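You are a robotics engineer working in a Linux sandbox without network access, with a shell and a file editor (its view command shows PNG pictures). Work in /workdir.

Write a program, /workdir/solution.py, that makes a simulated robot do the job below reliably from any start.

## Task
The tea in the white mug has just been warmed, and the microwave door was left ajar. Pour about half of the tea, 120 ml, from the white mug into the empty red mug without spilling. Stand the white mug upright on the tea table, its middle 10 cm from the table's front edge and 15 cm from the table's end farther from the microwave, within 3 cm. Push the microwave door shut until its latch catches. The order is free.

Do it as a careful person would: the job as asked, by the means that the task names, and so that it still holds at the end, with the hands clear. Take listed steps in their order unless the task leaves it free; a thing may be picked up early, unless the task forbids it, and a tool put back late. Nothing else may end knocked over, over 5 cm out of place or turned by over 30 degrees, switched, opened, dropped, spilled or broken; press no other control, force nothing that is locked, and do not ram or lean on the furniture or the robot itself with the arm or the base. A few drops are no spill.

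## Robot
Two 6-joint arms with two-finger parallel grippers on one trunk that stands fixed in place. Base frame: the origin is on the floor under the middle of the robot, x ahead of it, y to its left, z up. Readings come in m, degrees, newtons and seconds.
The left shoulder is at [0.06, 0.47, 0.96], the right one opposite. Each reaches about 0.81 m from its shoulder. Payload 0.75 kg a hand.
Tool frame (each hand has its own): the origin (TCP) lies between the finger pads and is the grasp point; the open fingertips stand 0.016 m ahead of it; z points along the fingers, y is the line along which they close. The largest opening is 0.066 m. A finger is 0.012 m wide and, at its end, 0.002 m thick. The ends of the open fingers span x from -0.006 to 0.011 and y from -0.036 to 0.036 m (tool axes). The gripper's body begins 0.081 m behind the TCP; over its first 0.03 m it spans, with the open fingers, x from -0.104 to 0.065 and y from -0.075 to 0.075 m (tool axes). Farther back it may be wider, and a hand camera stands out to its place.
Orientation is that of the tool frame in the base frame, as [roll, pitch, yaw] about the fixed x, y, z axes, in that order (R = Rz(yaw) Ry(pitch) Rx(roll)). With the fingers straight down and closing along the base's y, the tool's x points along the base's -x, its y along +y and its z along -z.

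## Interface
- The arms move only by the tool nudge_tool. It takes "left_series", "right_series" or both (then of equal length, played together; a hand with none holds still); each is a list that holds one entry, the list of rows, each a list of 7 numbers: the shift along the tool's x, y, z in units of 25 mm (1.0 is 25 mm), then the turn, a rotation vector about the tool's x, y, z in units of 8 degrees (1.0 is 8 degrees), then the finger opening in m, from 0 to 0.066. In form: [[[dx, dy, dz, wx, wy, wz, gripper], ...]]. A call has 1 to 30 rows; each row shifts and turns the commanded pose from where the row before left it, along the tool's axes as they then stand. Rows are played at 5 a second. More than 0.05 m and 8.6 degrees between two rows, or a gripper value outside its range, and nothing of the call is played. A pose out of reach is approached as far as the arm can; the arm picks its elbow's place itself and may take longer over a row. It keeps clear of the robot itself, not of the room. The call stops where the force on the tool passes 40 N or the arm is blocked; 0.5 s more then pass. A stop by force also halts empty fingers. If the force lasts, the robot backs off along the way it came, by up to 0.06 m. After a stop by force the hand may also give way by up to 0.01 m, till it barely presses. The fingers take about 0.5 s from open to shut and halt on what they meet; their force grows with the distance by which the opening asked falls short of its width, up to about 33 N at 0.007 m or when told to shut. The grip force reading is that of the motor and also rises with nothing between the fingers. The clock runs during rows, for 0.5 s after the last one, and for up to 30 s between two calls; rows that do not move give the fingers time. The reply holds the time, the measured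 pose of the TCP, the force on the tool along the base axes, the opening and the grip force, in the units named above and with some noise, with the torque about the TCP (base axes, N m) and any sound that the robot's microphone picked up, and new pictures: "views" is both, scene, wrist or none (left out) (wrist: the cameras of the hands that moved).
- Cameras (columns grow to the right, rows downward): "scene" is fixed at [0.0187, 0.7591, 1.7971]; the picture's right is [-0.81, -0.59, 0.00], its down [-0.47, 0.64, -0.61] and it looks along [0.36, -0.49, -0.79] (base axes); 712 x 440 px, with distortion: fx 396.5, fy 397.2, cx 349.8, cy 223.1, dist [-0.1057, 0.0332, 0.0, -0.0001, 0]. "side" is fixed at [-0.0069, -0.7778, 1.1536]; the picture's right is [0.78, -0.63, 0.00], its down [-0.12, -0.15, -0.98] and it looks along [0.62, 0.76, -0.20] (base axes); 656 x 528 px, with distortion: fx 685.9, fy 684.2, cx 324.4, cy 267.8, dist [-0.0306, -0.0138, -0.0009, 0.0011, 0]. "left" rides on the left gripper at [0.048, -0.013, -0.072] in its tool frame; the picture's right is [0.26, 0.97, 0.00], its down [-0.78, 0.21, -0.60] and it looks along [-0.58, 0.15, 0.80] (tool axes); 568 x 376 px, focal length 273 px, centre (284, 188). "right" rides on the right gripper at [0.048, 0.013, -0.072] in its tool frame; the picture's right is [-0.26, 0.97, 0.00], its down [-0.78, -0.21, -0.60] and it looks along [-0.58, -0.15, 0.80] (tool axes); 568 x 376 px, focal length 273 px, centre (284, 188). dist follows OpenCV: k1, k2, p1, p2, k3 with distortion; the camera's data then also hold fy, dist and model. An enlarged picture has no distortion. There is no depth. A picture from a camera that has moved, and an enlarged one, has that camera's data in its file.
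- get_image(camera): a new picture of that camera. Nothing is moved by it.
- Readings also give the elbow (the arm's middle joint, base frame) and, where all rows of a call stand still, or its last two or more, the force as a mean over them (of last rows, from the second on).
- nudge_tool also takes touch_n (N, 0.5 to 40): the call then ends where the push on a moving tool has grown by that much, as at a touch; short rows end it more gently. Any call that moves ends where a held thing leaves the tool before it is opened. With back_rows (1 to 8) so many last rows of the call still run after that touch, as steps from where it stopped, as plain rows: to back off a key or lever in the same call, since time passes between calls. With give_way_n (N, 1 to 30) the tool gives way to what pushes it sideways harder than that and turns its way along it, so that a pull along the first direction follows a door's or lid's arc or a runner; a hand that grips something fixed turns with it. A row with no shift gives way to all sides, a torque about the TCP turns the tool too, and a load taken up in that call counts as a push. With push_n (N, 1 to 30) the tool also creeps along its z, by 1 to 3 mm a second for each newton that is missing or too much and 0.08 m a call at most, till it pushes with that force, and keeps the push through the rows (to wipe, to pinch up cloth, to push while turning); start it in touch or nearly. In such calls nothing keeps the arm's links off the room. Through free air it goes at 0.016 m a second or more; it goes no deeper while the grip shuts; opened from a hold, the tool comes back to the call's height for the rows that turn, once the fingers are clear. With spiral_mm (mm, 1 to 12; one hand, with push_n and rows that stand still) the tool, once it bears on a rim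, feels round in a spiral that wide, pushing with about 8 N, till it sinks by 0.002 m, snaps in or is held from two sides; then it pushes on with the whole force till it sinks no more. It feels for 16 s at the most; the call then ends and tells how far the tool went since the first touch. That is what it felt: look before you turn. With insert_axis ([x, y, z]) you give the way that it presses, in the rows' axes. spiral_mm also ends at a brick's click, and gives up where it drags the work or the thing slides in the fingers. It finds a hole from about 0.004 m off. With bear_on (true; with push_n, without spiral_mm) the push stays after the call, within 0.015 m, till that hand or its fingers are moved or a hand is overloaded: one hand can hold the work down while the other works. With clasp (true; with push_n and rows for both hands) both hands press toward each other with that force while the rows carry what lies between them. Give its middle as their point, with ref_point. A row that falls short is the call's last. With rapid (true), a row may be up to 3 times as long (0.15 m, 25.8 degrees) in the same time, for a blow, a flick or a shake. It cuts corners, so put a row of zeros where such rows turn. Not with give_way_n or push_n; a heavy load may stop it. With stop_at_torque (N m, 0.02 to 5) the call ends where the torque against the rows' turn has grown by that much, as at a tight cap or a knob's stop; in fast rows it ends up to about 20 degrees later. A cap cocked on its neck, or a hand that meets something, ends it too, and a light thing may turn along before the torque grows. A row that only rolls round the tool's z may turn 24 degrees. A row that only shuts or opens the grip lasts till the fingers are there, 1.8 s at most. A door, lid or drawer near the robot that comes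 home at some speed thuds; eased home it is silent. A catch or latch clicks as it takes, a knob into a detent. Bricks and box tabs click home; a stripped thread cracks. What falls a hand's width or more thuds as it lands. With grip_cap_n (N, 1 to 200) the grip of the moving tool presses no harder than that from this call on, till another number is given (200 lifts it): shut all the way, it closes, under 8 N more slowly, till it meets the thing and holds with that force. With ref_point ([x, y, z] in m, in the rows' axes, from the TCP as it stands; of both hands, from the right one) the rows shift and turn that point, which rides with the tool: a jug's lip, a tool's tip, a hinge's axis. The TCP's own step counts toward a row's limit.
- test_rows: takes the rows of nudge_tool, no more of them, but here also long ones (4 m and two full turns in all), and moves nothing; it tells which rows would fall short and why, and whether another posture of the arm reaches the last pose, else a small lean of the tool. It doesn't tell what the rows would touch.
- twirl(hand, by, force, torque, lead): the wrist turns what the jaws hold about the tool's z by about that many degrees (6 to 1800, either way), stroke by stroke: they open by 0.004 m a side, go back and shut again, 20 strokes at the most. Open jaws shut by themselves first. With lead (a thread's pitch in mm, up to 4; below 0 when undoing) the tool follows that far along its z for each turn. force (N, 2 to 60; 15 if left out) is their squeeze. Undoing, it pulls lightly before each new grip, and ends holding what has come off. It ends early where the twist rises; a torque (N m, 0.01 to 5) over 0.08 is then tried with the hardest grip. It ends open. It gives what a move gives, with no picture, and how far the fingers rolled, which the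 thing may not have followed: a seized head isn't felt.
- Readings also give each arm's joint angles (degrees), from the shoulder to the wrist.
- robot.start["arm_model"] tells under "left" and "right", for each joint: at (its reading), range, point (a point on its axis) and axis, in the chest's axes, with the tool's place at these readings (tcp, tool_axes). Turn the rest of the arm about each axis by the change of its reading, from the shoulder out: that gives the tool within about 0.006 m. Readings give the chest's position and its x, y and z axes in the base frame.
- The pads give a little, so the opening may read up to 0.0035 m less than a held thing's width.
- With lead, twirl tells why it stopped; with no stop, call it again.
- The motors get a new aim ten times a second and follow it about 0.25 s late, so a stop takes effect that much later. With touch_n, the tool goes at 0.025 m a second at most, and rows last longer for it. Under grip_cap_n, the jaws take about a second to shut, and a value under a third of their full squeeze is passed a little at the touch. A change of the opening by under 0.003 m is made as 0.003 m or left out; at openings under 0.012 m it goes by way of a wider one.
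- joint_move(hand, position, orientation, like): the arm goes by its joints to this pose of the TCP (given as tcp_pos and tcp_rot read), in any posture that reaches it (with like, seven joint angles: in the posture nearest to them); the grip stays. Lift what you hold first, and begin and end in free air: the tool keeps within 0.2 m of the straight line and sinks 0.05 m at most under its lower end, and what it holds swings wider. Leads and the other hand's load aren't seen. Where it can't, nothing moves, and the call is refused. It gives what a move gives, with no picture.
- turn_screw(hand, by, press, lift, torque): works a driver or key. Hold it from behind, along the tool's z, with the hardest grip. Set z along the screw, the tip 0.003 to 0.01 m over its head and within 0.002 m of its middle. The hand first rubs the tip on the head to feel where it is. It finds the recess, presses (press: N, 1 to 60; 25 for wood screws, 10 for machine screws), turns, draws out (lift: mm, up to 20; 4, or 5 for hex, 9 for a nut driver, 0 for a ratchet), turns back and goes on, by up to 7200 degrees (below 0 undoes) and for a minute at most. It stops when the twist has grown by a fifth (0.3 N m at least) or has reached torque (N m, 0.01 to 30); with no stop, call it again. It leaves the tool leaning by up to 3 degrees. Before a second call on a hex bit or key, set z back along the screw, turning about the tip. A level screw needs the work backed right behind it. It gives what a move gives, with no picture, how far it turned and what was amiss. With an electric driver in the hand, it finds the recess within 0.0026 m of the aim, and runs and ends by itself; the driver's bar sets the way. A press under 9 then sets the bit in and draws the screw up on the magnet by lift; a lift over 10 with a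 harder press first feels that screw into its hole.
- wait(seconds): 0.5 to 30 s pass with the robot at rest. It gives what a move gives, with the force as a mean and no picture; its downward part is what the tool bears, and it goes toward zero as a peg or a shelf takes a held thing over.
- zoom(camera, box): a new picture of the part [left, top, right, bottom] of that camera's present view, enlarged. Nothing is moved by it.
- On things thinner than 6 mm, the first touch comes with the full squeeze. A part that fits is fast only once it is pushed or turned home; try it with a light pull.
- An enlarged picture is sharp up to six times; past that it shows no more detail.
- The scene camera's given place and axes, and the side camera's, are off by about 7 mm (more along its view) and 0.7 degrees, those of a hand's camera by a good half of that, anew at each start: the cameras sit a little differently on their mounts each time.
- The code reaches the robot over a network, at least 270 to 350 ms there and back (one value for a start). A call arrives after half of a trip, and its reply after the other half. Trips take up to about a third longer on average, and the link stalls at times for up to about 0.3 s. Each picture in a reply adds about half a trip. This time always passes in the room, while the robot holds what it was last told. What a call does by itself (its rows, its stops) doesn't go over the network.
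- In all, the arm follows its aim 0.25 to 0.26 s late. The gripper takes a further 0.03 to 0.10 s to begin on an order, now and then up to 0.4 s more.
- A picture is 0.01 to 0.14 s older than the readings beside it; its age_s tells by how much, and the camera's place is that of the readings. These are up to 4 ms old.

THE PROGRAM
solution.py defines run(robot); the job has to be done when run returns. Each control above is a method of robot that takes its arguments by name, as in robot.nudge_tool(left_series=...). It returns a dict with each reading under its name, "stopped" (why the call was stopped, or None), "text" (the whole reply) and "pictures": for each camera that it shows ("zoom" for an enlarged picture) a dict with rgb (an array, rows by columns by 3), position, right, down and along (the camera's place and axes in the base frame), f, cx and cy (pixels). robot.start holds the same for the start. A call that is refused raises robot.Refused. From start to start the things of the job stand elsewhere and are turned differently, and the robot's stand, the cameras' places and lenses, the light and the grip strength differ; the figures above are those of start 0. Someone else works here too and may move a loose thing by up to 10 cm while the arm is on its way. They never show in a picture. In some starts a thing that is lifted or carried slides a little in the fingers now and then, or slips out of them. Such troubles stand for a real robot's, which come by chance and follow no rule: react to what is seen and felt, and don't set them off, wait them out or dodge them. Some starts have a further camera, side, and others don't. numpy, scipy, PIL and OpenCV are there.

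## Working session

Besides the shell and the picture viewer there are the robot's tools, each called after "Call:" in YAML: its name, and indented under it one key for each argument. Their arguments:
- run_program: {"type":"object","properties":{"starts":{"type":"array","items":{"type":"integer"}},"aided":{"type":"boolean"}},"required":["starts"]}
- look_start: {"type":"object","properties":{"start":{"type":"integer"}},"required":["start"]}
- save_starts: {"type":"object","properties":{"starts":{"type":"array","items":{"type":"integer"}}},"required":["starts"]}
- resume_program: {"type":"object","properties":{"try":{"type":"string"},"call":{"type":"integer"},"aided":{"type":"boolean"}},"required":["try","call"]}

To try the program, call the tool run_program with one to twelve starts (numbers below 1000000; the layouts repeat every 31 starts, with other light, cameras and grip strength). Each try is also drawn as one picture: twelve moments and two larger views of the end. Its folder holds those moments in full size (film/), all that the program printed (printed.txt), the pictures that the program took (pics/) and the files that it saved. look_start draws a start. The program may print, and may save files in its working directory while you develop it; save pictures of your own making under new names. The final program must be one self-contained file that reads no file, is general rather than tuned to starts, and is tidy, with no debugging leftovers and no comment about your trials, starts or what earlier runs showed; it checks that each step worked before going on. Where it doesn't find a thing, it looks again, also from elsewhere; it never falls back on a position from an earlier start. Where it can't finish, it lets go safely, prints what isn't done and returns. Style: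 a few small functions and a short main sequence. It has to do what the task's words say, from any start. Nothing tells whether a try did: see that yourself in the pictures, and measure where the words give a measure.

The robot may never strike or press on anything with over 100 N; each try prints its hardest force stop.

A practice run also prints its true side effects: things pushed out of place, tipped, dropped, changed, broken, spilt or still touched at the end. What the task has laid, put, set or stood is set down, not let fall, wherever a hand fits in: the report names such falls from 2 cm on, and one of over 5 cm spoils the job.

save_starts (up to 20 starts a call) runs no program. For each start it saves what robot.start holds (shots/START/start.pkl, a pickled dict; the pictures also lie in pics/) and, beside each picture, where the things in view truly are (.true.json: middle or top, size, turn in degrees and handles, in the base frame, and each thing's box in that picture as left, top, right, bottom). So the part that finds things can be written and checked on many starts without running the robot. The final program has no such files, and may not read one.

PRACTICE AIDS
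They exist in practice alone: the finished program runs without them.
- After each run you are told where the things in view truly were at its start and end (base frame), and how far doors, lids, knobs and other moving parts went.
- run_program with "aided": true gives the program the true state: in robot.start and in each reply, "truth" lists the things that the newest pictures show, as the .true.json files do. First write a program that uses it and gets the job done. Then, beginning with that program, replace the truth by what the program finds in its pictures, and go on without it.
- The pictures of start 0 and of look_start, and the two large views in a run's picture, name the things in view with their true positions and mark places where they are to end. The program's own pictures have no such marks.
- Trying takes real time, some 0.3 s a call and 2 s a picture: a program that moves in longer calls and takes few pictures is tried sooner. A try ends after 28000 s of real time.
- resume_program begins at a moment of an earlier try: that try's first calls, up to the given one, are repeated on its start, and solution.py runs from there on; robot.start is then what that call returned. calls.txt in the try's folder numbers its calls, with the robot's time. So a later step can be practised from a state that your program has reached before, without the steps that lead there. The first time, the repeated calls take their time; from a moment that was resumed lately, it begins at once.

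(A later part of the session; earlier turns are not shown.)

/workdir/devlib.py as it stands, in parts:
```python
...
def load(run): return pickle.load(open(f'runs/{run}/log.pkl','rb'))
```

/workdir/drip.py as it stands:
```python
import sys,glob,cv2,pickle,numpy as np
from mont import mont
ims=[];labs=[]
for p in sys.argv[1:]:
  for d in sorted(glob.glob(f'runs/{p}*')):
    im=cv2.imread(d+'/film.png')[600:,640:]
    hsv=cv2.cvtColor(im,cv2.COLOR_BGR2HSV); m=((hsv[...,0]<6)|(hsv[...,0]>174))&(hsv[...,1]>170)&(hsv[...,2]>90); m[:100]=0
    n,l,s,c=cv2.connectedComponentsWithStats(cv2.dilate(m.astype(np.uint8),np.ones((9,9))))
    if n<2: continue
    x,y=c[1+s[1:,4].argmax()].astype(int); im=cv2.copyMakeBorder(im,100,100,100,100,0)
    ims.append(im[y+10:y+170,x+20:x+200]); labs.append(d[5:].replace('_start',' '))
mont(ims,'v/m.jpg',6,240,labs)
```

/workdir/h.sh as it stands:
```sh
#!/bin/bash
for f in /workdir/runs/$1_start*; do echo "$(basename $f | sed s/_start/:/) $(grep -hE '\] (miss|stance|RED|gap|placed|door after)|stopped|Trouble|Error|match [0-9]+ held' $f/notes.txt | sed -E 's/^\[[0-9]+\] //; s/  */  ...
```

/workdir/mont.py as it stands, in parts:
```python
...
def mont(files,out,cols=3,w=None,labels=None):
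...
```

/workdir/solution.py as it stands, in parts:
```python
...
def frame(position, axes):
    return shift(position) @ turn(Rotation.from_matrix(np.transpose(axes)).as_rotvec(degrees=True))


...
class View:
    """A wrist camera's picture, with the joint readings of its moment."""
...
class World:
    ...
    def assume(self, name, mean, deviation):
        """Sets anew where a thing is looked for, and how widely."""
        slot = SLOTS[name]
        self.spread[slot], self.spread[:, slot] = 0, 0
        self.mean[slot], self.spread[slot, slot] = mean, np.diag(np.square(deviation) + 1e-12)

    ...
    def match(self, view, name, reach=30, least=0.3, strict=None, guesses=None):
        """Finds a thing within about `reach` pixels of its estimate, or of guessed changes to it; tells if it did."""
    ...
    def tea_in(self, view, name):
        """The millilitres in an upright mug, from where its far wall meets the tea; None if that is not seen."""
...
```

Call:
run_program:
  starts: [2001,2002,2003,2004,2005,2006,2007,2008,2009,2010,2011,2012]
  aided: false

```text
start 2001: the program ran to its end; ended at 155 s after 78 calls; force stops 0; side effects: none; picture: runs/044_start2001/film.png
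truly, at the start (base frame, m): mug middle [0.552, 0.245, 0.827], turned -180.0 degrees; mug middle [0.572, 0.008, 0.827], turned 64.0 degrees; microwave door middle [0.602, -0.129, 0.916], turned to 20.0 degrees (shut 0.0, open 100.0); teaspoon middle [0.51, -0.178, 0.787], turned -90.0 degrees; microwave power dial middle [0.631, -0.353, 0.967], turned to 180.0 degrees (shut 0.0, open 180.0); microwave timer dial middle [0.631, -0.353, 0.874], turned to 0.0 degrees (shut 0.0, open 300.0)
truly, at the end (base frame, m): mug middle [0.546, 0.252, 0.827], turned 175.0 degrees; mug middle [0.572, 0.008, 0.827], turned 64.0 degrees; tea table top [0.56, -0.05, 0.78], turned 90.0 degrees; microwave door middle [0.658, -0.134, 0.916], turned to -0.0 degrees (shut 0.0, open 100.0); microwave power dial middle [0.631, -0.353, 0.967], turned to 180.0 degrees (shut 0.0, open 180.0); mug middle [0.8, -0.132, 1.087], turned 90.0 degrees; microwave timer dial middle [0.631, -0.353, 0.874], turned to 0.0 degrees (shut 0.0, open 300.0); teaspoon middle [0.51, -0.178, 0.787], turned -90.0 degrees; microwave turntable middle [0.794, -0.142, 0.828], turned to 0.0 degrees (shut 0.0, open 90.0); kettle switch middle [0.713, 0.193, 0.818], turned to 0.0 degrees (shut 0.0, open 14.0); sponge middle [0.611, -0.424, 0.796]
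truly, parts that move: microwave door turns from 0 (shut) to 100 (open) degrees: 20 at the start, -0 to 20 on the way, -0 at the end; microwave power dial turns from 0 (shut) to 180 (open) degrees: 180 at the start, 180 to 180 on the way, 180 at the end; microwave timer dial turns from 0 (shut) to 300 (open) degrees: 0 at the start, 0 to 0 on the way, 0 at the end; kettle lid turns from 0 (shut) to 82 (open) degrees: -0 at the start, -0 to -0 on the way, -0 at the end; kettle switch turns from 0 (shut) to 14 (open) degrees: 0 at the start, 0 to 0 on the way, 0 at the end; microwave turntable turns from 0 (shut) to 90 (open) degrees: 0 at the start, 0 to 0 on the way, 0 at the end

start 2002: the program ran to its end; ended at 149 s after 76 calls; force stops 0; side effects: none; picture: runs/044_start2002/film.png
truly, at the start (base frame, m): mug middle [0.531, 0.285, 0.827], turned 180.0 degrees; mug middle [0.591, 0.124, 0.827], turned 43.0 degrees; tea table top [0.56, 0.0, 0.78], turned 90.0 degrees; microwave door middle [0.602, -0.079, 0.916], turned to 20.0 degrees (shut 0.0, open 100.0); teaspoon middle [0.542, -0.08, 0.787], turned -90.0 degrees; microwave power dial middle [0.63, -0.303, 0.967], turned to 180.0 degrees (shut 0.0, open 180.0)
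truly, at the end (base frame, m): mug middle [0.544, 0.298, 0.827], turned -179.0 degrees; mug middle [0.591, 0.124, 0.827], turned 43.0 degrees; tea table top [0.56, 0.0, 0.78], turned 90.0 degrees; microwave door middle [0.658, -0.084, 0.916], turned to -0.0 degrees (shut 0.0, open 100.0); mug middle [0.8, -0.082, 1.087], turned 90.0 degrees; microwave power dial middle [0.63, -0.303, 0.967], turned to 180.0 degrees (shut 0.0, open 180.0); teaspoon middle [0.542, -0.08, 0.787], turned -90.0 degrees; microwave timer dial middle [0.63, -0.303, 0.874], turned to 0.0 degrees (shut 0.0, open 300.0); microwave turntable middle [0.793, -0.092, 0.828], turned to 0.0 degrees (shut 0.0, open 90.0); kettle switch middle [0.713, 0.243, 0.818], turned to 0.0 degrees (shut 0.0, open 14.0); kettle lid middle [0.811, 0.295, 0.995], turned to -0.0 degrees (shut 0.0, open 82.0)
truly, parts that move: microwave door turns from 0 (shut) to 100 (open) degrees: 20 at the start, -0 to 20 on the way, -0 at the end; microwave power dial turns from 0 (shut) to 180 (open) degrees: 180 at the start, 180 to 180 on the way, 180 at the end; kettle lid turns from 0 (shut) to 82 (open) degrees: -0 at the start, -0 to -0 on the way, -0 at the end; kettle switch turns from 0 (shut) to 14 (open) degrees: 0 at the start, 0 to 0 on the way, 0 at the end; microwave timer dial turns from 0 (shut) to 300 (open) degrees: 0 at the start, 0 to 0 on the way, 0 at the end; microwave turntable turns from 0 (shut) to 90 (open) degrees: 0 at the start, 0 to 0 on the way, 0 at the end

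start 2003: the program ran to its end; ended at 156 s after 84 calls; force stops 0; side effects: none; picture: runs/044_start2003/film.png
truly, at the start (base frame, m): mug middle [0.512, 0.262, 0.827], turned 180.0 degrees; mug middle [0.502, 0.098, 0.827], turned 98.0 degrees; tea table top [0.56, 0.05, 0.78], turned 90.0 degrees; microwave door middle [0.602, -0.029, 0.916], turned to 20.0 degrees (shut 0.0, open 100.0); teaspoon middle [0.51, -0.12, 0.787], turned -90.0 degrees; microwave power dial middle [0.63, -0.253, 0.967], turned to 180.0 degrees (shut 0.0, open 180.0); microwave timer dial middle [0.63, -0.253, 0.874], turned to 0.0 degrees (shut 0.0, open 300.0)
truly, at the end (base frame, m): mug middle [0.544, 0.347, 0.827], turned 175.0 degrees; mug middle [0.502, 0.098, 0.827], turned 98.0 degrees; tea table top [0.56, 0.05, 0.78], turned 90.0 degrees; microwave door middle [0.658, -0.034, 0.916], turned to -0.0 degrees (shut 0.0, open 100.0); microwave power dial middle [0.63, -0.253, 0.967], turned to 180.0 degrees (shut 0.0, open 180.0); mug middle [0.8, -0.032, 1.087], turned 90.0 degrees; teaspoon middle [0.51, -0.12, 0.787], turned -90.0 degrees; microwave timer dial middle [0.63, -0.253, 0.874], turned to 0.0 degrees (shut 0.0, open 300.0); kettle switch middle [0.713, 0.293, 0.818], turned to 0.0 degrees (shut 0.0, open 14.0); microwave turntable middle [0.793, -0.042, 0.828], turned to 0.0 degrees (shut 0.0, open 90.0); sponge middle [0.611, -0.324, 0.796]
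truly, parts that move: microwave door turns from 0 (shut) to 100 (open) degrees: 20 at the start, -0 to 20 on the way, -0 at the end; microwave power dial turns from 0 (shut) to 180 (open) degrees: 180 at the start, 180 to 180 on the way, 180 at the end; microwave timer dial turns from 0 (shut) to 300 (open) degrees: 0 at the start, 0 to 0 on the way, 0 at the end; kettle lid turns from 0 (shut) to 82 (open) degrees: -0 at the start, -0 to -0 on the way, -0 at the end; kettle switch turns from 0 (shut) to 14 (open) degrees: 0 at the start, 0 to 0 on the way, 0 at the end; microwave turntable turns from 0 (shut) to 90 (open) degrees: 0 at the start, 0 to 0 on the way, 0 at the end

start 2004: the program ran to its end; ended at 169 s after 90 calls; force stops 0; side effects: none; picture: runs/044_start2004/film.png
truly, at the start (base frame, m): mug middle [0.526, 0.019, 0.827], turned 180.0 degrees; mug middle [0.511, -0.107, 0.827], turned -139.0 degrees; microwave door middle [0.602, -0.129, 0.916], turned to 20.0 degrees (shut 0.0, open 100.0); teaspoon middle [0.51, -0.273, 0.787], turned -90.0 degrees; microwave power dial middle [0.63, -0.353, 0.967], turned to 180.0 degrees (shut 0.0, open 180.0); microwave timer dial middle [0.63, -0.353, 0.874], turned to 0.0 degrees (shut 0.0, open 300.0)
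truly, at the end (base frame, m): mug middle [0.542, 0.239, 0.827], turned 167.0 degrees; mug middle [0.511, -0.107, 0.827], turned -139.0 degrees; tea table top [0.56, -0.05, 0.78], turned 90.0 degrees; microwave door middle [0.658, -0.134, 0.916], turned to -0.0 degrees (shut 0.0, open 100.0); microwave power dial middle [0.63, -0.353, 0.967], turned to 180.0 degrees (shut 0.0, open 180.0); microwave timer dial middle [0.63, -0.353, 0.874], turned to 0.0 degrees (shut 0.0, open 300.0); teaspoon middle [0.51, -0.273, 0.787], turned -90.0 degrees; mug middle [0.8, -0.132, 1.087], turned 90.0 degrees; sponge middle [0.611, -0.424, 0.796]; kettle switch middle [0.713, 0.193, 0.818], turned to 0.0 degrees (shut 0.0, open 14.0); microwave turntable middle [0.793, -0.142, 0.828], turned to 0.0 degrees (shut 0.0, open 90.0)
truly, parts that move: microwave door turns from 0 (shut) to 100 (open) degrees: 20 at the start, -0 to 20 on the way, -0 at the end; microwave power dial turns from 0 (shut) to 180 (open) degrees: 180 at the start, 180 to 180 on the way, 180 at the end; microwave timer dial turns from 0 (shut) to 300 (open) degrees: 0 at the start, 0 to 0 on the way, 0 at the end; kettle lid turns from 0 (shut) to 82 (open) degrees: -0 at the start, -0 to -0 on the way, -0 at the end; kettle switch turns from 0 (shut) to 14 (open) degrees: 0 at the start, 0 to 0 on the way, 0 at the end; microwave turntable turns from 0 (shut) to 90 (open) degrees: 0 at the start, 0 to 0 on the way, 0 at the end

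start 2005: the program ran to its end; ended at 153 s after 77 calls; force stops 0; side effects: none; picture: runs/044_start2005/film.png
truly, at the start (base frame, m): mug middle [0.521, 0.255, 0.827], turned 180.0 degrees; mug middle [0.553, 0.028, 0.827], turned -141.0 degrees; tea table top [0.56, 0.0, 0.78], turned 90.0 degrees; microwave door middle [0.602, -0.079, 0.916], turned to 20.0 degrees (shut 0.0, open 100.0); teaspoon middle [0.51, -0.15, 0.787], turned -90.0 degrees; microwave power dial middle [0.63, -0.303, 0.967], turned to 180.0 degrees (shut 0.0, open 180.0); microwave timer dial middle [0.63, -0.303, 0.874], turned to 0.0 degrees (shut 0.0, open 300.0)
truly, at the end (base frame, m): mug middle [0.547, 0.295, 0.827], turned 171.0 degrees; mug middle [0.553, 0.028, 0.827], turned -141.0 degrees; tea table top [0.56, 0.0, 0.78], turned 90.0 degrees; microwave door middle [0.658, -0.084, 0.916], turned to -0.0 degrees (shut 0.0, open 100.0); microwave power dial middle [0.63, -0.303, 0.967], turned to 180.0 degrees (shut 0.0, open 180.0); mug middle [0.8, -0.082, 1.087], turned 90.0 degrees; microwave timer dial middle [0.63, -0.303, 0.874], turned to 0.0 degrees (shut 0.0, open 300.0); teaspoon middle [0.51, -0.15, 0.787], turned -90.0 degrees; microwave turntable middle [0.793, -0.092, 0.828], turned to 0.0 degrees (shut 0.0, open 90.0); sponge middle [0.611, -0.374, 0.796]; kettle switch middle [0.713, 0.243, 0.818], turned to 0.0 degrees (shut 0.0, open 14.0)
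truly, parts that move: microwave door turns from 0 (shut) to 100 (open) degrees: 20 at the start, 0 to 20 on the way, -0 at the end; microwave power dial turns from 0 (shut) to 180 (open) degrees: 180 at the start, 180 to 180 on the way, 180 at the end; microwave timer dial turns from 0 (shut) to 300 (open) degrees: 0 at the start, 0 to 0 on the way, 0 at the end; kettle lid turns from 0 (shut) to 82 (open) degrees: -0 at the start, -0 to -0 on the way, -0 at the end; kettle switch turns from 0 (shut) to 14 (open) degrees: 0 at the start, 0 to 0 on the way, 0 at the end; microwave turntable turns from 0 (shut) to 90 (open) degrees: 0 at the start, 0 to 0 on the way, 0 at the end

start 2006: the program ran to its end; ended at 151 s after 79 calls; force stops 0; side effects: none; picture: runs/044_start2006/film.png
truly, at the start (base frame, m): mug middle [0.52, 0.154, 0.827], turned 180.0 degrees; mug middle [0.534, 0.002, 0.827], turned -66.0 degrees; tea table top [0.56, 0.0, 0.78], turned 90.0 degrees; microwave door middle [0.602, -0.079, 0.916], turned to 20.0 degrees (shut 0.0, open 100.0); teaspoon middle [0.51, -0.191, 0.787], turned -90.0 degrees; microwave power dial middle [0.63, -0.303, 0.967], turned to 180.0 degrees (shut 0.0, open 180.0); microwave timer dial middle [0.63, -0.303, 0.874], turned to 0.0 degrees (shut 0.0, open 300.0)
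truly, at the end (base frame, m): mug middle [0.543, 0.293, 0.827], turned -178.0 degrees; mug middle [0.534, 0.002, 0.827], turned -65.0 degrees; tea table top [0.56, 0.0, 0.78], turned 90.0 degrees; microwave door middle [0.658, -0.084, 0.916], turned to -0.0 degrees (shut 0.0, open 100.0); microwave power dial middle [0.63, -0.303, 0.967], turned to 180.0 degrees (shut 0.0, open 180.0); mug middle [0.8, -0.082, 1.087], turned 90.0 degrees; microwave timer dial middle [0.63, -0.303, 0.874], turned to 0.0 degrees (shut 0.0, open 300.0); teaspoon middle [0.51, -0.191, 0.787], turned -90.0 degrees; sponge middle [0.611, -0.374, 0.796]; microwave turntable middle [0.793, -0.092, 0.828], turned to 0.0 degrees (shut 0.0, open 90.0); kettle switch middle [0.713, 0.243, 0.818], turned to 0.0 degrees (shut 0.0, open 14.0)
truly, parts that move: microwave door turns from 0 (shut) to 100 (open) degrees: 20 at the start, -0 to 20 on the way, -0 at the end; microwave power dial turns from 0 (shut) to 180 (open) degrees: 180 at the start, 180 to 180 on the way, 180 at the end; microwave timer dial turns from 0 (shut) to 300 (open) degrees: 0 at the start, 0 to 0 on the way, 0 at the end; kettle lid turns from 0 (shut) to 82 (open) degrees: -0 at the start, -0 to -0 on the way, -0 at the end; kettle switch turns from 0 (shut) to 14 (open) degrees: 0 at the start, 0 to 0 on the way, 0 at the end; microwave turntable turns from 0 (shut) to 90 (open) degrees: 0 at the start, 0 to 0 on the way, 0 at the end

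start 2007: the program ran to its end; ended at 164 s after 88 calls; force stops 0; side effects: none; picture: runs/044_start2007/film.png
truly, at the start (base frame, m): mug middle [0.507, 0.18, 0.827], turned -180.0 degrees; mug middle [0.533, 0.02, 0.827], turned -154.0 degrees; tea table top [0.56, 0.05, 0.78], turned 90.0 degrees; microwave door middle [0.602, -0.029, 0.916], turned to 20.0 degrees (shut 0.0, open 100.0); teaspoon middle [0.51, -0.184, 0.787], turned -90.0 degrees; microwave power dial middle [0.631, -0.253, 0.967], turned to 180.0 degrees (shut 0.0, open 180.0); microwave timer dial middle [0.631, -0.253, 0.874], turned to 0.0 degrees (shut 0.0, open 300.0)
truly, at the end (base frame, m): mug middle [0.544, 0.346, 0.827], turned 172.0 degrees; mug middle [0.533, 0.02, 0.827], turned -154.0 degrees; tea table top [0.56, 0.05, 0.78], turned 90.0 degrees; microwave door middle [0.658, -0.034, 0.916], turned to -0.0 degrees (shut 0.0, open 100.0); microwave power dial middle [0.631, -0.253, 0.967], turned to 180.0 degrees (shut 0.0, open 180.0); microwave timer dial middle [0.631, -0.253, 0.874], turned to 0.0 degrees (shut 0.0, open 300.0); mug middle [0.8, -0.032, 1.087], turned 90.0 degrees; teaspoon middle [0.51, -0.184, 0.787], turned -90.0 degrees; sponge middle [0.611, -0.324, 0.796]; microwave turntable middle [0.794, -0.042, 0.828], turned to 0.0 degrees (shut 0.0, open 90.0); kettle switch middle [0.713, 0.293, 0.818], turned to 0.0 degrees (shut 0.0, open 14.0); kettle lid middle [0.81, 0.345, 0.995], turned to -0.0 degrees (shut 0.0, open 82.0)
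truly, parts that move: microwave door turns from 0 (shut) to 100 (open) degrees: 20 at the start, -0 to 20 on the way, -0 at the end; microwave power dial turns from 0 (shut) to 180 (open) degrees: 180 at the start, 180 to 180 on the way, 180 at the end; microwave timer dial turns from 0 (shut) to 300 (open) degrees: 0 at the start, 0 to 0 on the way, 0 at the end; kettle lid turns from 0 (shut) to 82 (open) degrees: -0 at the start, -0 to -0 on the way, -0 at the end; kettle switch turns from 0 (shut) to 14 (open) degrees: 0 at the start, 0 to 0 on the way, 0 at the end; microwave turntable turns from 0 (shut) to 90 (open) degrees: 0 at the start, 0 to 0 on the way, 0 at the end

start 2008: the program ran to its end; ended at 147 s after 83 calls; force stops 0; side effects: none; picture: runs/044_start2008/film.png
truly, at the start (base frame, m): mug middle [0.544, 0.215, 0.827], turned -180.0 degrees; mug middle [0.557, 0.075, 0.827], turned -103.0 degrees; tea table top [0.56, 0.0, 0.78], turned 90.0 degrees; microwave door middle [0.602, -0.079, 0.916], turned to 20.0 degrees (shut 0.0, open 100.0); teaspoon middle [0.51, -0.12, 0.787], turned -90.0 degrees; microwave power dial middle [0.631, -0.303, 0.967], turned to 180.0 degrees (shut 0.0, open 180.0)
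truly, at the end (base frame, m): mug middle [0.541, 0.301, 0.827], turned 175.0 degrees; mug middle [0.557, 0.075, 0.827], turned -103.0 degrees; tea table top [0.56, 0.0, 0.78], turned 90.0 degrees; microwave door middle [0.658, -0.084, 0.916], turned to -0.0 degrees (shut 0.0, open 100.0); mug middle [0.8, -0.082, 1.087], turned 90.0 degrees; microwave power dial middle [0.631, -0.303, 0.967], turned to 180.0 degrees (shut 0.0, open 180.0); teaspoon middle [0.51, -0.12, 0.787], turned -90.0 degrees; microwave timer dial middle [0.631, -0.303, 0.874], turned to 0.0 degrees (shut 0.0, open 300.0); microwave turntable middle [0.794, -0.092, 0.828], turned to 0.0 degrees (shut 0.0, open 90.0); kettle switch middle [0.713, 0.243, 0.818], turned to 0.0 degrees (shut 0.0, open 14.0)
truly, parts that move: microwave door turns from 0 (shut) to 100 (open) degrees: 20 at the start, 0 to 20 on the way, -0 at the end; microwave power dial turns from 0 (shut) to 180 (open) degrees: 180 at the start, 180 to 180 on the way, 180 at the end; kettle lid turns from 0 (shut) to 82 (open) degrees: -0 at the start, -0 to -0 on the way, -0 at the end; kettle switch turns from 0 (shut) to 14 (open) degrees: 0 at the start, 0 to 0 on the way, 0 at the end; microwave timer dial turns from 0 (shut) to 300 (open) degrees: 0 at the start, 0 to 0 on the way, 0 at the end; microwave turntable turns from 0 (shut) to 90 (open) degrees: 0 at the start, 0 to 0 on the way, 0 at the end

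start 2009: the program ran to its end; ended at 180 s after 93 calls; force stops 0; side effects: none; picture: runs/044_start2009/film.png
truly, at the start (base frame, m): mug middle [0.6, 0.262, 0.827], turned -180.0 degrees; mug middle [0.617, 0.068, 0.827], turned -100.0 degrees; tea table top [0.61, 0.05, 0.78], turned 90.0 degrees; microwave door middle [0.652, -0.029, 0.916], turned to 20.0 degrees (shut 0.0, open 100.0); teaspoon middle [0.56, -0.137, 0.787], turned -90.0 degrees
truly, at the end (base frame, m): mug middle [0.591, 0.351, 0.827], turned 179.0 degrees; mug middle [0.617, 0.068, 0.827], turned -100.0 degrees; tea table top [0.61, 0.05, 0.78], turned 90.0 degrees; microwave door middle [0.708, -0.034, 0.916], turned to -0.0 degrees (shut 0.0, open 100.0); microwave power dial middle [0.681, -0.253, 0.967], turned to 180.0 degrees (shut 0.0, open 180.0); mug middle [0.85, -0.032, 1.087], turned 90.0 degrees; microwave timer dial middle [0.681, -0.253, 0.874], turned to 0.0 degrees (shut 0.0, open 300.0); teaspoon middle [0.56, -0.137, 0.787], turned -90.0 degrees; microwave turntable middle [0.844, -0.042, 0.828], turned to 0.0 degrees (shut 0.0, open 90.0); sponge middle [0.661, -0.324, 0.796]; kettle switch middle [0.763, 0.293, 0.818], turned to 0.0 degrees (shut 0.0, open 14.0)
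truly, parts that move: microwave door turns from 0 (shut) to 100 (open) degrees: 20 at the start, -0 to 20 on the way, -0 at the end; kettle switch turns from 0 (shut) to 14 (open) degrees: 0 at the start, 0 to 0 on the way, 0 at the end; kettle lid turns from 0 (shut) to 82 (open) degrees: -0 at the start, -0 to -0 on the way, -0 at the end; microwave power dial turns from 0 (shut) to 180 (open) degrees: 180 at the start, 180 to 180 on the way, 180 at the end; microwave timer dial turns from 0 (shut) to 300 (open) degrees: 0 at the start, 0 to 0 on the way, 0 at the end; microwave turntable turns from 0 (shut) to 90 (open) degrees: 0 at the start, 0 to 0 on the way, 0 at the end

start 2010: the program ran to its end; ended at 151 s after 84 calls; force stops 0; side effects: none; picture: runs/044_start2010/film.png
truly, at the start (base frame, m): mug middle [0.524, 0.22, 0.827], turned -180.0 degrees; mug middle [0.557, 0.061, 0.827], turned -76.0 degrees; tea table top [0.56, 0.0, 0.78], turned 90.0 degrees; microwave door middle [0.602, -0.079, 0.916], turned to 20.0 degrees (shut 0.0, open 100.0); teaspoon middle [0.51, -0.124, 0.787], turned -90.0 degrees; microwave power dial middle [0.631, -0.303, 0.967], turned to 180.0 degrees (shut 0.0, open 180.0)
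truly, at the end (base frame, m): mug middle [0.544, 0.294, 0.827], turned -175.0 degrees; mug middle [0.557, 0.061, 0.827], turned -76.0 degrees; tea table top [0.56, 0.0, 0.78], turned 90.0 degrees; microwave door middle [0.658, -0.084, 0.916], turned to -0.0 degrees (shut 0.0, open 100.0); mug middle [0.8, -0.082, 1.087], turned 90.0 degrees; microwave power dial middle [0.631, -0.303, 0.967], turned to 180.0 degrees (shut 0.0, open 180.0); teaspoon middle [0.51, -0.124, 0.787], turned -90.0 degrees; microwave timer dial middle [0.631, -0.303, 0.874], turned to 0.0 degrees (shut 0.0, open 300.0); microwave turntable middle [0.794, -0.092, 0.828], turned to 0.0 degrees (shut 0.0, open 90.0); kettle switch middle [0.713, 0.243, 0.818], turned to 0.0 degrees (shut 0.0, open 14.0); kettle lid middle [0.81, 0.295, 0.995], turned to -0.0 degrees (shut 0.0, open 82.0)
truly, parts that move: microwave door turns from 0 (shut) to 100 (open) degrees: 20 at the start, -0 to 20 on the way, -0 at the end; microwave power dial turns from 0 (shut) to 180 (open) degrees: 180 at the start, 180 to 180 on the way, 180 at the end; kettle lid turns from 0 (shut) to 82 (open) degrees: -0 at the start, -0 to -0 on the way, -0 at the end; kettle switch turns from 0 (shut) to 14 (open) degrees: 0 at the start, 0 to 0 on the way, 0 at the end; microwave timer dial turns from 0 (shut) to 300 (open) degrees: 0 at the start, 0 to 0 on the way, 0 at the end; microwave turntable turns from 0 (shut) to 90 (open) degrees: 0 at the start, 0 to 0 on the way, 0 at the end

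start 2011: the program ran to its end; ended at 161 s after 93 calls; force stops 0; side effects: none; picture: runs/044_start2011/film.png
truly, at the start (base frame, m): mug middle [0.546, 0.204, 0.827], turned 180.0 degrees; mug middle [0.502, 0.11, 0.827], turned 180.0 degrees; tea table top [0.56, 0.05, 0.78], turned 90.0 degrees; microwave door middle [0.602, -0.029, 0.916], turned to 20.0 degrees (shut 0.0, open 100.0); teaspoon middle [0.51, -0.07, 0.787], turned -90.0 degrees; microwave power dial middle [0.63, -0.253, 0.967], turned to 180.0 degrees (shut 0.0, open 180.0); microwave timer dial middle [0.63, -0.253, 0.874], turned to 0.0 degrees (shut 0.0, open 300.0)
truly, at the end (base frame, m): mug middle [0.544, 0.345, 0.827], turned -179.0 degrees; mug middle [0.502, 0.11, 0.827], turned 180.0 degrees; tea table top [0.56, 0.05, 0.78], turned 90.0 degrees; microwave door middle [0.658, -0.034, 0.916], turned to -0.0 degrees (shut 0.0, open 100.0); microwave power dial middle [0.63, -0.253, 0.967], turned to 180.0 degrees (shut 0.0, open 180.0); mug middle [0.8, -0.032, 1.087], turned 90.0 degrees; teaspoon middle [0.51, -0.07, 0.787], turned -90.0 degrees; microwave timer dial middle [0.63, -0.253, 0.874], turned to 0.0 degrees (shut 0.0, open 300.0); microwave turntable middle [0.793, -0.042, 0.828], turned to 0.0 degrees (shut 0.0, open 90.0); kettle switch middle [0.713, 0.293, 0.818], turned to 0.0 degrees (shut 0.0, open 14.0)
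truly, parts that move: microwave door turns from 0 (shut) to 100 (open) degrees: 20 at the start, -0 to 20 on the way, -0 at the end; microwave power dial turns from 0 (shut) to 180 (open) degrees: 180 at the start, 180 to 180 on the way, 180 at the end; microwave timer dial turns from 0 (shut) to 300 (open) degrees: 0 at the start, 0 to 0 on the way, 0 at the end; kettle lid turns from 0 (shut) to 82 (open) degrees: -0 at the start, -0 to -0 on the way, -0 at the end; kettle switch turns from 0 (shut) to 14 (open) degrees: 0 at the start, 0 to 0 on the way, 0 at the end; microwave turntable turns from 0 (shut) to 90 (open) degrees: 0 at the start, 0 to 0 on the way, 0 at the end

start 2012: the program ran to its end; ended at 170 s after 85 calls; force stops 0; side effects: none; picture: runs/044_start2012/film.png
truly, at the start (base frame, m): mug middle [0.507, 0.215, 0.827], turned -180.0 degrees; mug middle [0.534, -0.041, 0.827], turned -102.0 degrees; tea table top [0.56, 0.0, 0.78], turned 90.0 degrees; microwave door middle [0.602, -0.079, 0.916], turned to 20.0 degrees (shut 0.0, open 100.0); teaspoon middle [0.51, -0.219, 0.787], turned -90.0 degrees; microwave power dial middle [0.631, -0.303, 0.967], turned to 180.0 degrees (shut 0.0, open 180.0)
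truly, at the end (base frame, m): mug middle [0.543, 0.297, 0.827], turned 180.0 degrees; mug middle [0.534, -0.041, 0.827], turned -102.0 degrees; tea table top [0.56, 0.0, 0.78], turned 90.0 degrees; microwave door middle [0.658, -0.084, 0.916], turned to -0.0 degrees (shut 0.0, open 100.0); microwave power dial middle [0.631, -0.303, 0.967], turned to 180.0 degrees (shut 0.0, open 180.0); microwave timer dial middle [0.631, -0.303, 0.874], turned to 0.0 degrees (shut 0.0, open 300.0); mug middle [0.8, -0.082, 1.087], turned 90.0 degrees; teaspoon middle [0.51, -0.219, 0.787], turned -90.0 degrees; sponge middle [0.611, -0.374, 0.796]; microwave turntable middle [0.794, -0.092, 0.828], turned to 0.0 degrees (shut 0.0, open 90.0); kettle switch middle [0.713, 0.243, 0.818], turned to 0.0 degrees (shut 0.0, open 14.0)
truly, parts that move: microwave door turns from 0 (shut) to 100 (open) degrees: 20 at the start, -0 to 20 on the way, -0 at the end; microwave power dial turns from 0 (shut) to 180 (open) degrees: 180 at the start, 180 to 180 on the way, 180 at the end; kettle lid turns from 0 (shut) to 82 (open) degrees: -0 at the start, -0 to -0 on the way, -0 at the end; kettle switch turns from 0 (shut) to 14 (open) degrees: 0 at the start, 0 to 0 on the way, 0 at the end; microwave timer dial turns from 0 (shut) to 300 (open) degrees: 0 at the start, 0 to 0 on the way, 0 at the end; microwave turntable turns from 0 (shut) to 90 (open) degrees: 0 at the start, 0 to 0 on the way, 0 at the end
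```

```bash
cd /workdir && for d in runs/044*; do echo "$d printed:[$(cat $d/printed.txt 2>/dev/null | tr '\n' ' ')] pics: $(ls $d/pics | grep -c png) last: $(ls $d/pics | grep png | tail -4 | tr '\n' ' ')"; done; cat mont.py; tail -30 runs/044_start2001/calls.txt | cut -c1-160; python drip.py 044
```

```text
runs/044_start2001 printed:[] pics: 21 last: 064_zoom.png 073_zoom.png 078_zoom.png 100_left.png 
runs/044_start2002 printed:[] pics: 21 last: 066_zoom.png 072_zoom.png 076_zoom.png 097_left.png 
runs/044_start2003 printed:[] pics: 21 last: 077_zoom.png 083_zoom.png 087_zoom.png 107_left.png 
runs/044_start2004 printed:[] pics: 21 last: 077_zoom.png 087_zoom.png 091_zoom.png 114_left.png 
runs/044_start2005 printed:[] pics: 21 last: 065_zoom.png 074_zoom.png 079_zoom.png 100_left.png 
runs/044_start2006 printed:[] pics: 21 last: 068_zoom.png 076_zoom.png 080_zoom.png 101_left.png 
runs/044_start2007 printed:[] pics: 21 last: 077_zoom.png 086_zoom.png 091_zoom.png 112_left.png 
runs/044_start2008 printed:[] pics: 21 last: 075_zoom.png 081_zoom.png 085_zoom.png 105_left.png 
runs/044_start2009 printed:[] pics: 21 last: 084_zoom.png 093_zoom.png 098_zoom.png 118_left.png 
runs/044_start2010 printed:[] pics: 21 last: 076_zoom.png 082_zoom.png 086_zoom.png 106_left.png 
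runs/044_start2011 printed:[] pics: 21 last: 086_zoom.png 092_zoom.png 096_zoom.png 117_left.png 
runs/044_start2012 printed:[] pics: 21 last: 072_zoom.png 082_zoom.png 086_zoom.png 109_left.png 
import sys,cv2,numpy as np
def mont(files,out,cols=3,w=None,labels=None):
    ims=[cv2.imread(f) if isinstance(f,str) else f for f in files]
    if w: ims=[cv2.resize(i,(w,int(i.shape[0]*w/i.shape[1])),interpolation=cv2.INTER_AREA if w<i.shape[1] else cv2.INTER_CUBIC) for i in ims]
    H=max(i.shape[0] for i in ims);W=max(i.shape[1] for i in ims)
    rows=(len(ims)+cols-1)//cols
    M=np.zeros((rows*H,cols*W,3),np.uint8)
    for k,i in enumerate(ims):
        r,c=divmod(k,cols);M[r*H:r*H+i.shape[0],c*W:c*W+i.shape[1]]=i
        lab=labels[k] if labels else (files[k][-32:] if isinstance(files[k],str) else str(k))
        cv2.putText(M,lab,(c*W+4,r*H+14),0,0.5,(0,0,0),3);cv2.putText(M,lab,(c*W+4,r*H+14),0,0.5,(0,255,255),1)
    cv2.imwrite(out,M)
if __name__=='__main__':
    mont(sys.argv[4:],sys.argv[1],int(sys.argv[2]),int(sys.argv[3]) or None)
49 91.4 s nudge_tool
50 91.7 s zoom
51 97.7 s nudge_tool
52 101.0 s nudge_tool
53 105.0 s nudge_tool
54 112.0 s nudge_tool
55 116.5 s nudge_tool
56 116.8 s zoom
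57 118.0 s nudge_tool
58 119.0 s nudge_tool
59 121.1 s nudge_tool
60 121.5 s zoom
61 123.8 s nudge_tool
62 125.3 s nudge_tool
63 126.7 s nudge_tool
64 128.2 s nudge_tool
65 129.7 s nudge_tool
66 131.2 s nudge_tool
67 132.7 s nudge_tool
68 134.7 s nudge_tool
69 135.9 s nudge_tool
70 137.9 s nudge_tool
71 140.4 s nudge_tool
72 142.4 s nudge_tool
73 144.2 s nudge_tool
74 146.9 s nudge_tool
75 150.1 s joint_move
76 152.3 s joint_move
77 154.1 s nudge_tool
78 154.5 s get_image
```

View /workdir/v/m.jpg

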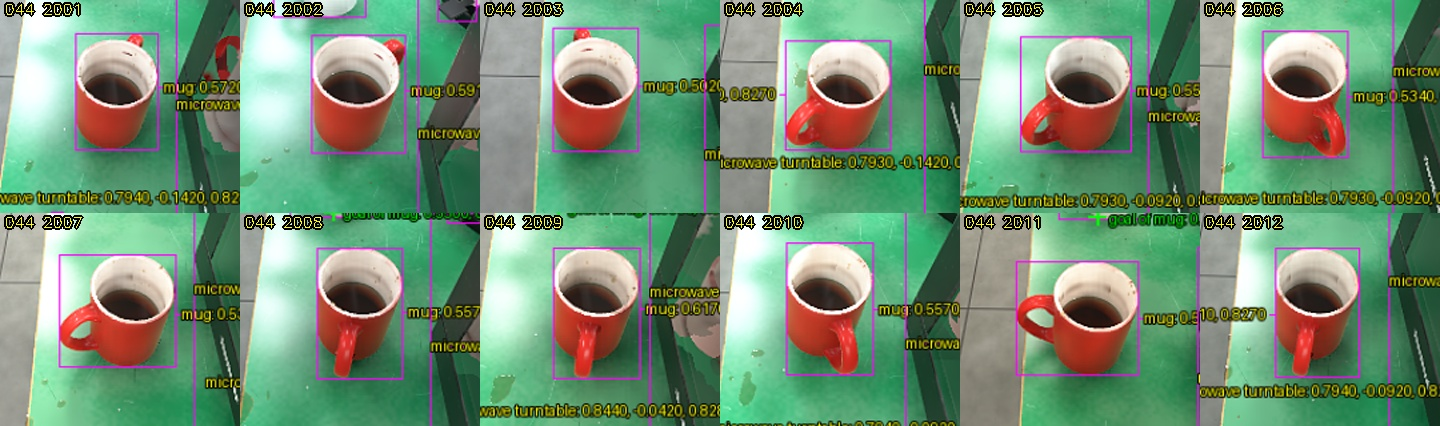

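```bash
cd /workdir && ls runs/044_start2001/pics; cat runs/044_start2001/pics/073_zoom.json; python - <<'E'
import glob
from mont import mont
fs=[sorted(glob.glob(d+'/pics/*_zoom.png'))[-2] for d in sorted(glob.glob('runs/044*'))]
mont(fs,'v/m2.jpg',4,360,[f[14:18] for f in fs])
E
```

```text
000_left.json
000_left.png
000_right.json
000_right.png
000_scene.json
000_scene.png
000_side.json
000_side.png
002_left.json
002_left.png
005_left.json
005_left.png
007_right.json
007_right.png
018_right.json
018_right.png
021_right.json
021_right.png
023_right.json
023_right.png
026_left.json
026_left.png
028_zoom.json
028_zoom.png
036_left.json
036_left.png
039_left.json
039_left.png
041_left.json
041_left.png
059_zoom.json
059_zoom.png
062_zoom.json
062_zoom.png
064_zoom.json
064_zoom.png
073_zoom.json
073_zoom.png
078_zoom.json
078_zoom.png
100_left.json
100_left.png
{"position": [0.5151, -0.2142, 1.1828], "right": [0.9885, -0.0702, 0.1342], "down": [0.038, -0.7425, -0.6688], "along": [0.1465, 0.6662, -0.7313], "f": 1078.2, "cx": 220.9, "cy": -23.0, "age_s": 0.06}
```

View /workdir/v/m2.jpg

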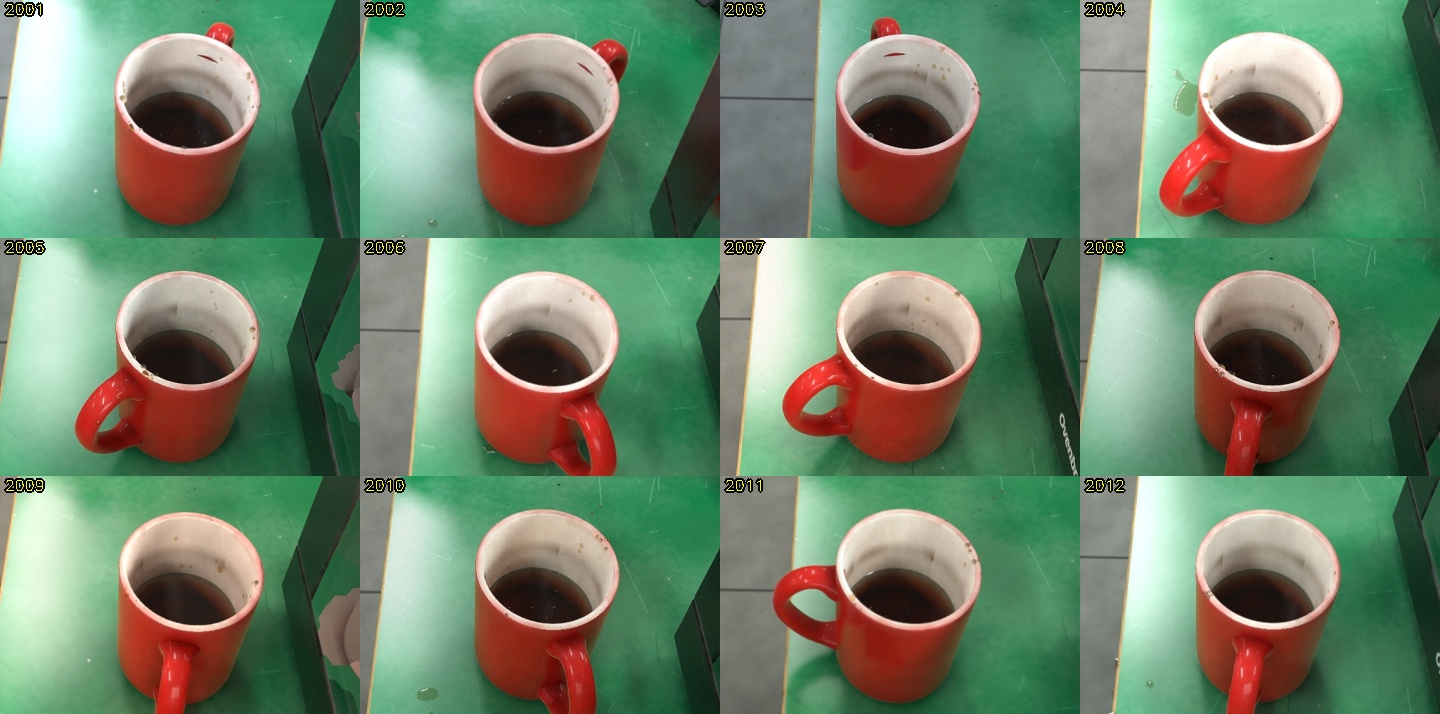

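```bash
cd /workdir && cat > lev.py <<'E'
"""Offline: fits the red mug's pose freely in a close-up and reads the tea level."""
import sys,glob,json,cv2,numpy as np
import solution as S
class W(S.World):
    def __init__(s,cam):
        s.mean,s.spread=np.zeros(6*len(S.SLOTS)),np.eye(6*len(S.SLOTS))*1e-12
        s.outlines=dict(S.OUTLINES); s.random=np.random.default_rng(0); s.cam=cam
    def camera(s,side,joints,state=None): return s.cam
for p in sys.argv[1:]:
  for d in sorted(glob.glob(f'runs/{p}*')):
    out=[]
    for f in sorted(glob.glob(d+'/pics/*_zoom.png'))[::-1]:
        j=json.load(open(f[:-3]+'json')); j['rgb']=cv2.imread(f)[...,::-1].copy()
        cam=S.frame(j['position'],[j['right'],j['down'],j['along']])
        v=S.View(j,'right',None); w=W(cam)
        hsv=cv2.cvtColor(j['rgb'],cv2.COLOR_RGB2HSV); m=((hsv[...,0]<8)|(hsv[...,0]>172))&(hsv[...,1]>150)&(hsv[...,2]>70)
        if m.mean()<0.04: continue
        ray=cam[:3,:3]@np.array([(284-j['cx'])/j['f'],(188-j['cy'])/j['f'],1]); pt=cam[:3,3]+ray*(0.84-cam[2,3])/ray[2]
        w.assume('red',[pt[0],pt[1],0.78,0,0,0],[0.01,0.01,0.02,3,3,0])
        if w.match(v,'red',40):
            t=w.tea_in(v,'red'); out.append((f[-12:-9],None if t is None else round(t))); break
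    print(d[5:],out)
E
python lev.py 044; echo dev-check; python lev.py 043 | head -4; ./h.sh 043 | head -4 | cut -c1-200
python - <<'E'
import numpy as np
goal={2001:(.55,.25),2002:(.55,.30),2003:(.55,.35),2004:(.55,.25),2005:(.55,.3),2006:(.55,.3),2007:(.55,.35),2008:(.55,.3),2009:(.6,.35),2010:(.55,.3),2011:(.55,.35),2012:(.55,.3)}
end={2001:(.546,.252),2002:(.544,.298),2003:(.544,.347),2004:(.542,.239),2005:(.547,.295),2006:(.543,.293),2007:(.544,.346),2008:(.541,.301),2009:(.591,.351),2010:(.544,.294),2011:(.544,.345),2012:(.543,.297)}
print({k:round(1000*np.hypot(*np.subtract(end[k],goal[k]))) for k in goal})
import glob,cv2
from mont import mont
ims=[];l=[]
for d in sorted(glob.glob('runs/044*')):
    im=cv2.imread(d+'/film.png'); ims.append(im[600:,640:]); l.append(d[-4:])
print(im.shape)
mont(ims[:6],'v/e1.jpg',3,640,l[:6]); mont(ims[6:],'v/e2.jpg',3,640,l[6:])
E
```

```text
044_start2001 [('073', 116)]
044_start2002 [('072', 124)]
044_start2003 [('083', 110)]
044_start2004 [('087', 114)]
044_start2005 [('074', 120)]
044_start2006 [('076', 119)]
044_start2007 [('086', 117)]
044_start2008 [('081', 121)]
044_start2009 [('093', 116)]
044_start2010 [('082', 120)]
044_start2011 [('092', 122)]
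044_start2012 [('082', 119)]
dev-check
043_start1001 [('088', 118)]
043_start1002 [('083', 117)]
043_start1003 [('089', 124)]
043_start1004 [('084', 123)]
043:1001 door -0 True g0.0089 h0.75(0,19) [7 -33 -27] h0.78(0,17) [-2 -5 -13] h0.79(0,17) [0 1 0] RED 121 h0.83(-4,16) placed [0.0052 -0.0067]  
043:1002 door 0 True g0.009 h0.77(2,20) [9 -36 -25] h0.76(3,19) [-2 -6 -19] h0.78(3,18) [0 1 -0] RED 120 h0.85(1,15) placed [0.005 -0.004]  
043:1003 door 0 True g0.0099 h0.80(2,6) [4 -21 -31] h0.81(3,5) [-2 -7 -9] h0.81(3,4) [-1 0 -0] RED 129 h0.83(-0,4) placed [0.0009 -0.0018]  
043:1004 door 0 True g0.0093 h0.75(4,16) [7 -27 -29] h0.78(4,15) [-1 -5 -9] h0.78(4,14) [0 1 -0] RED 125 h0.85(-0,13) placed [-0.0008 0.0039]  
{2001: 4, 2002: 6, 2003: 7, 2004: 14, 2005: 6, 2006: 10, 2007: 7, 2008: 9, 2009: 9, 2010: 8, 2011: 8, 2012: 8}
(1000, 1280, 3)
```

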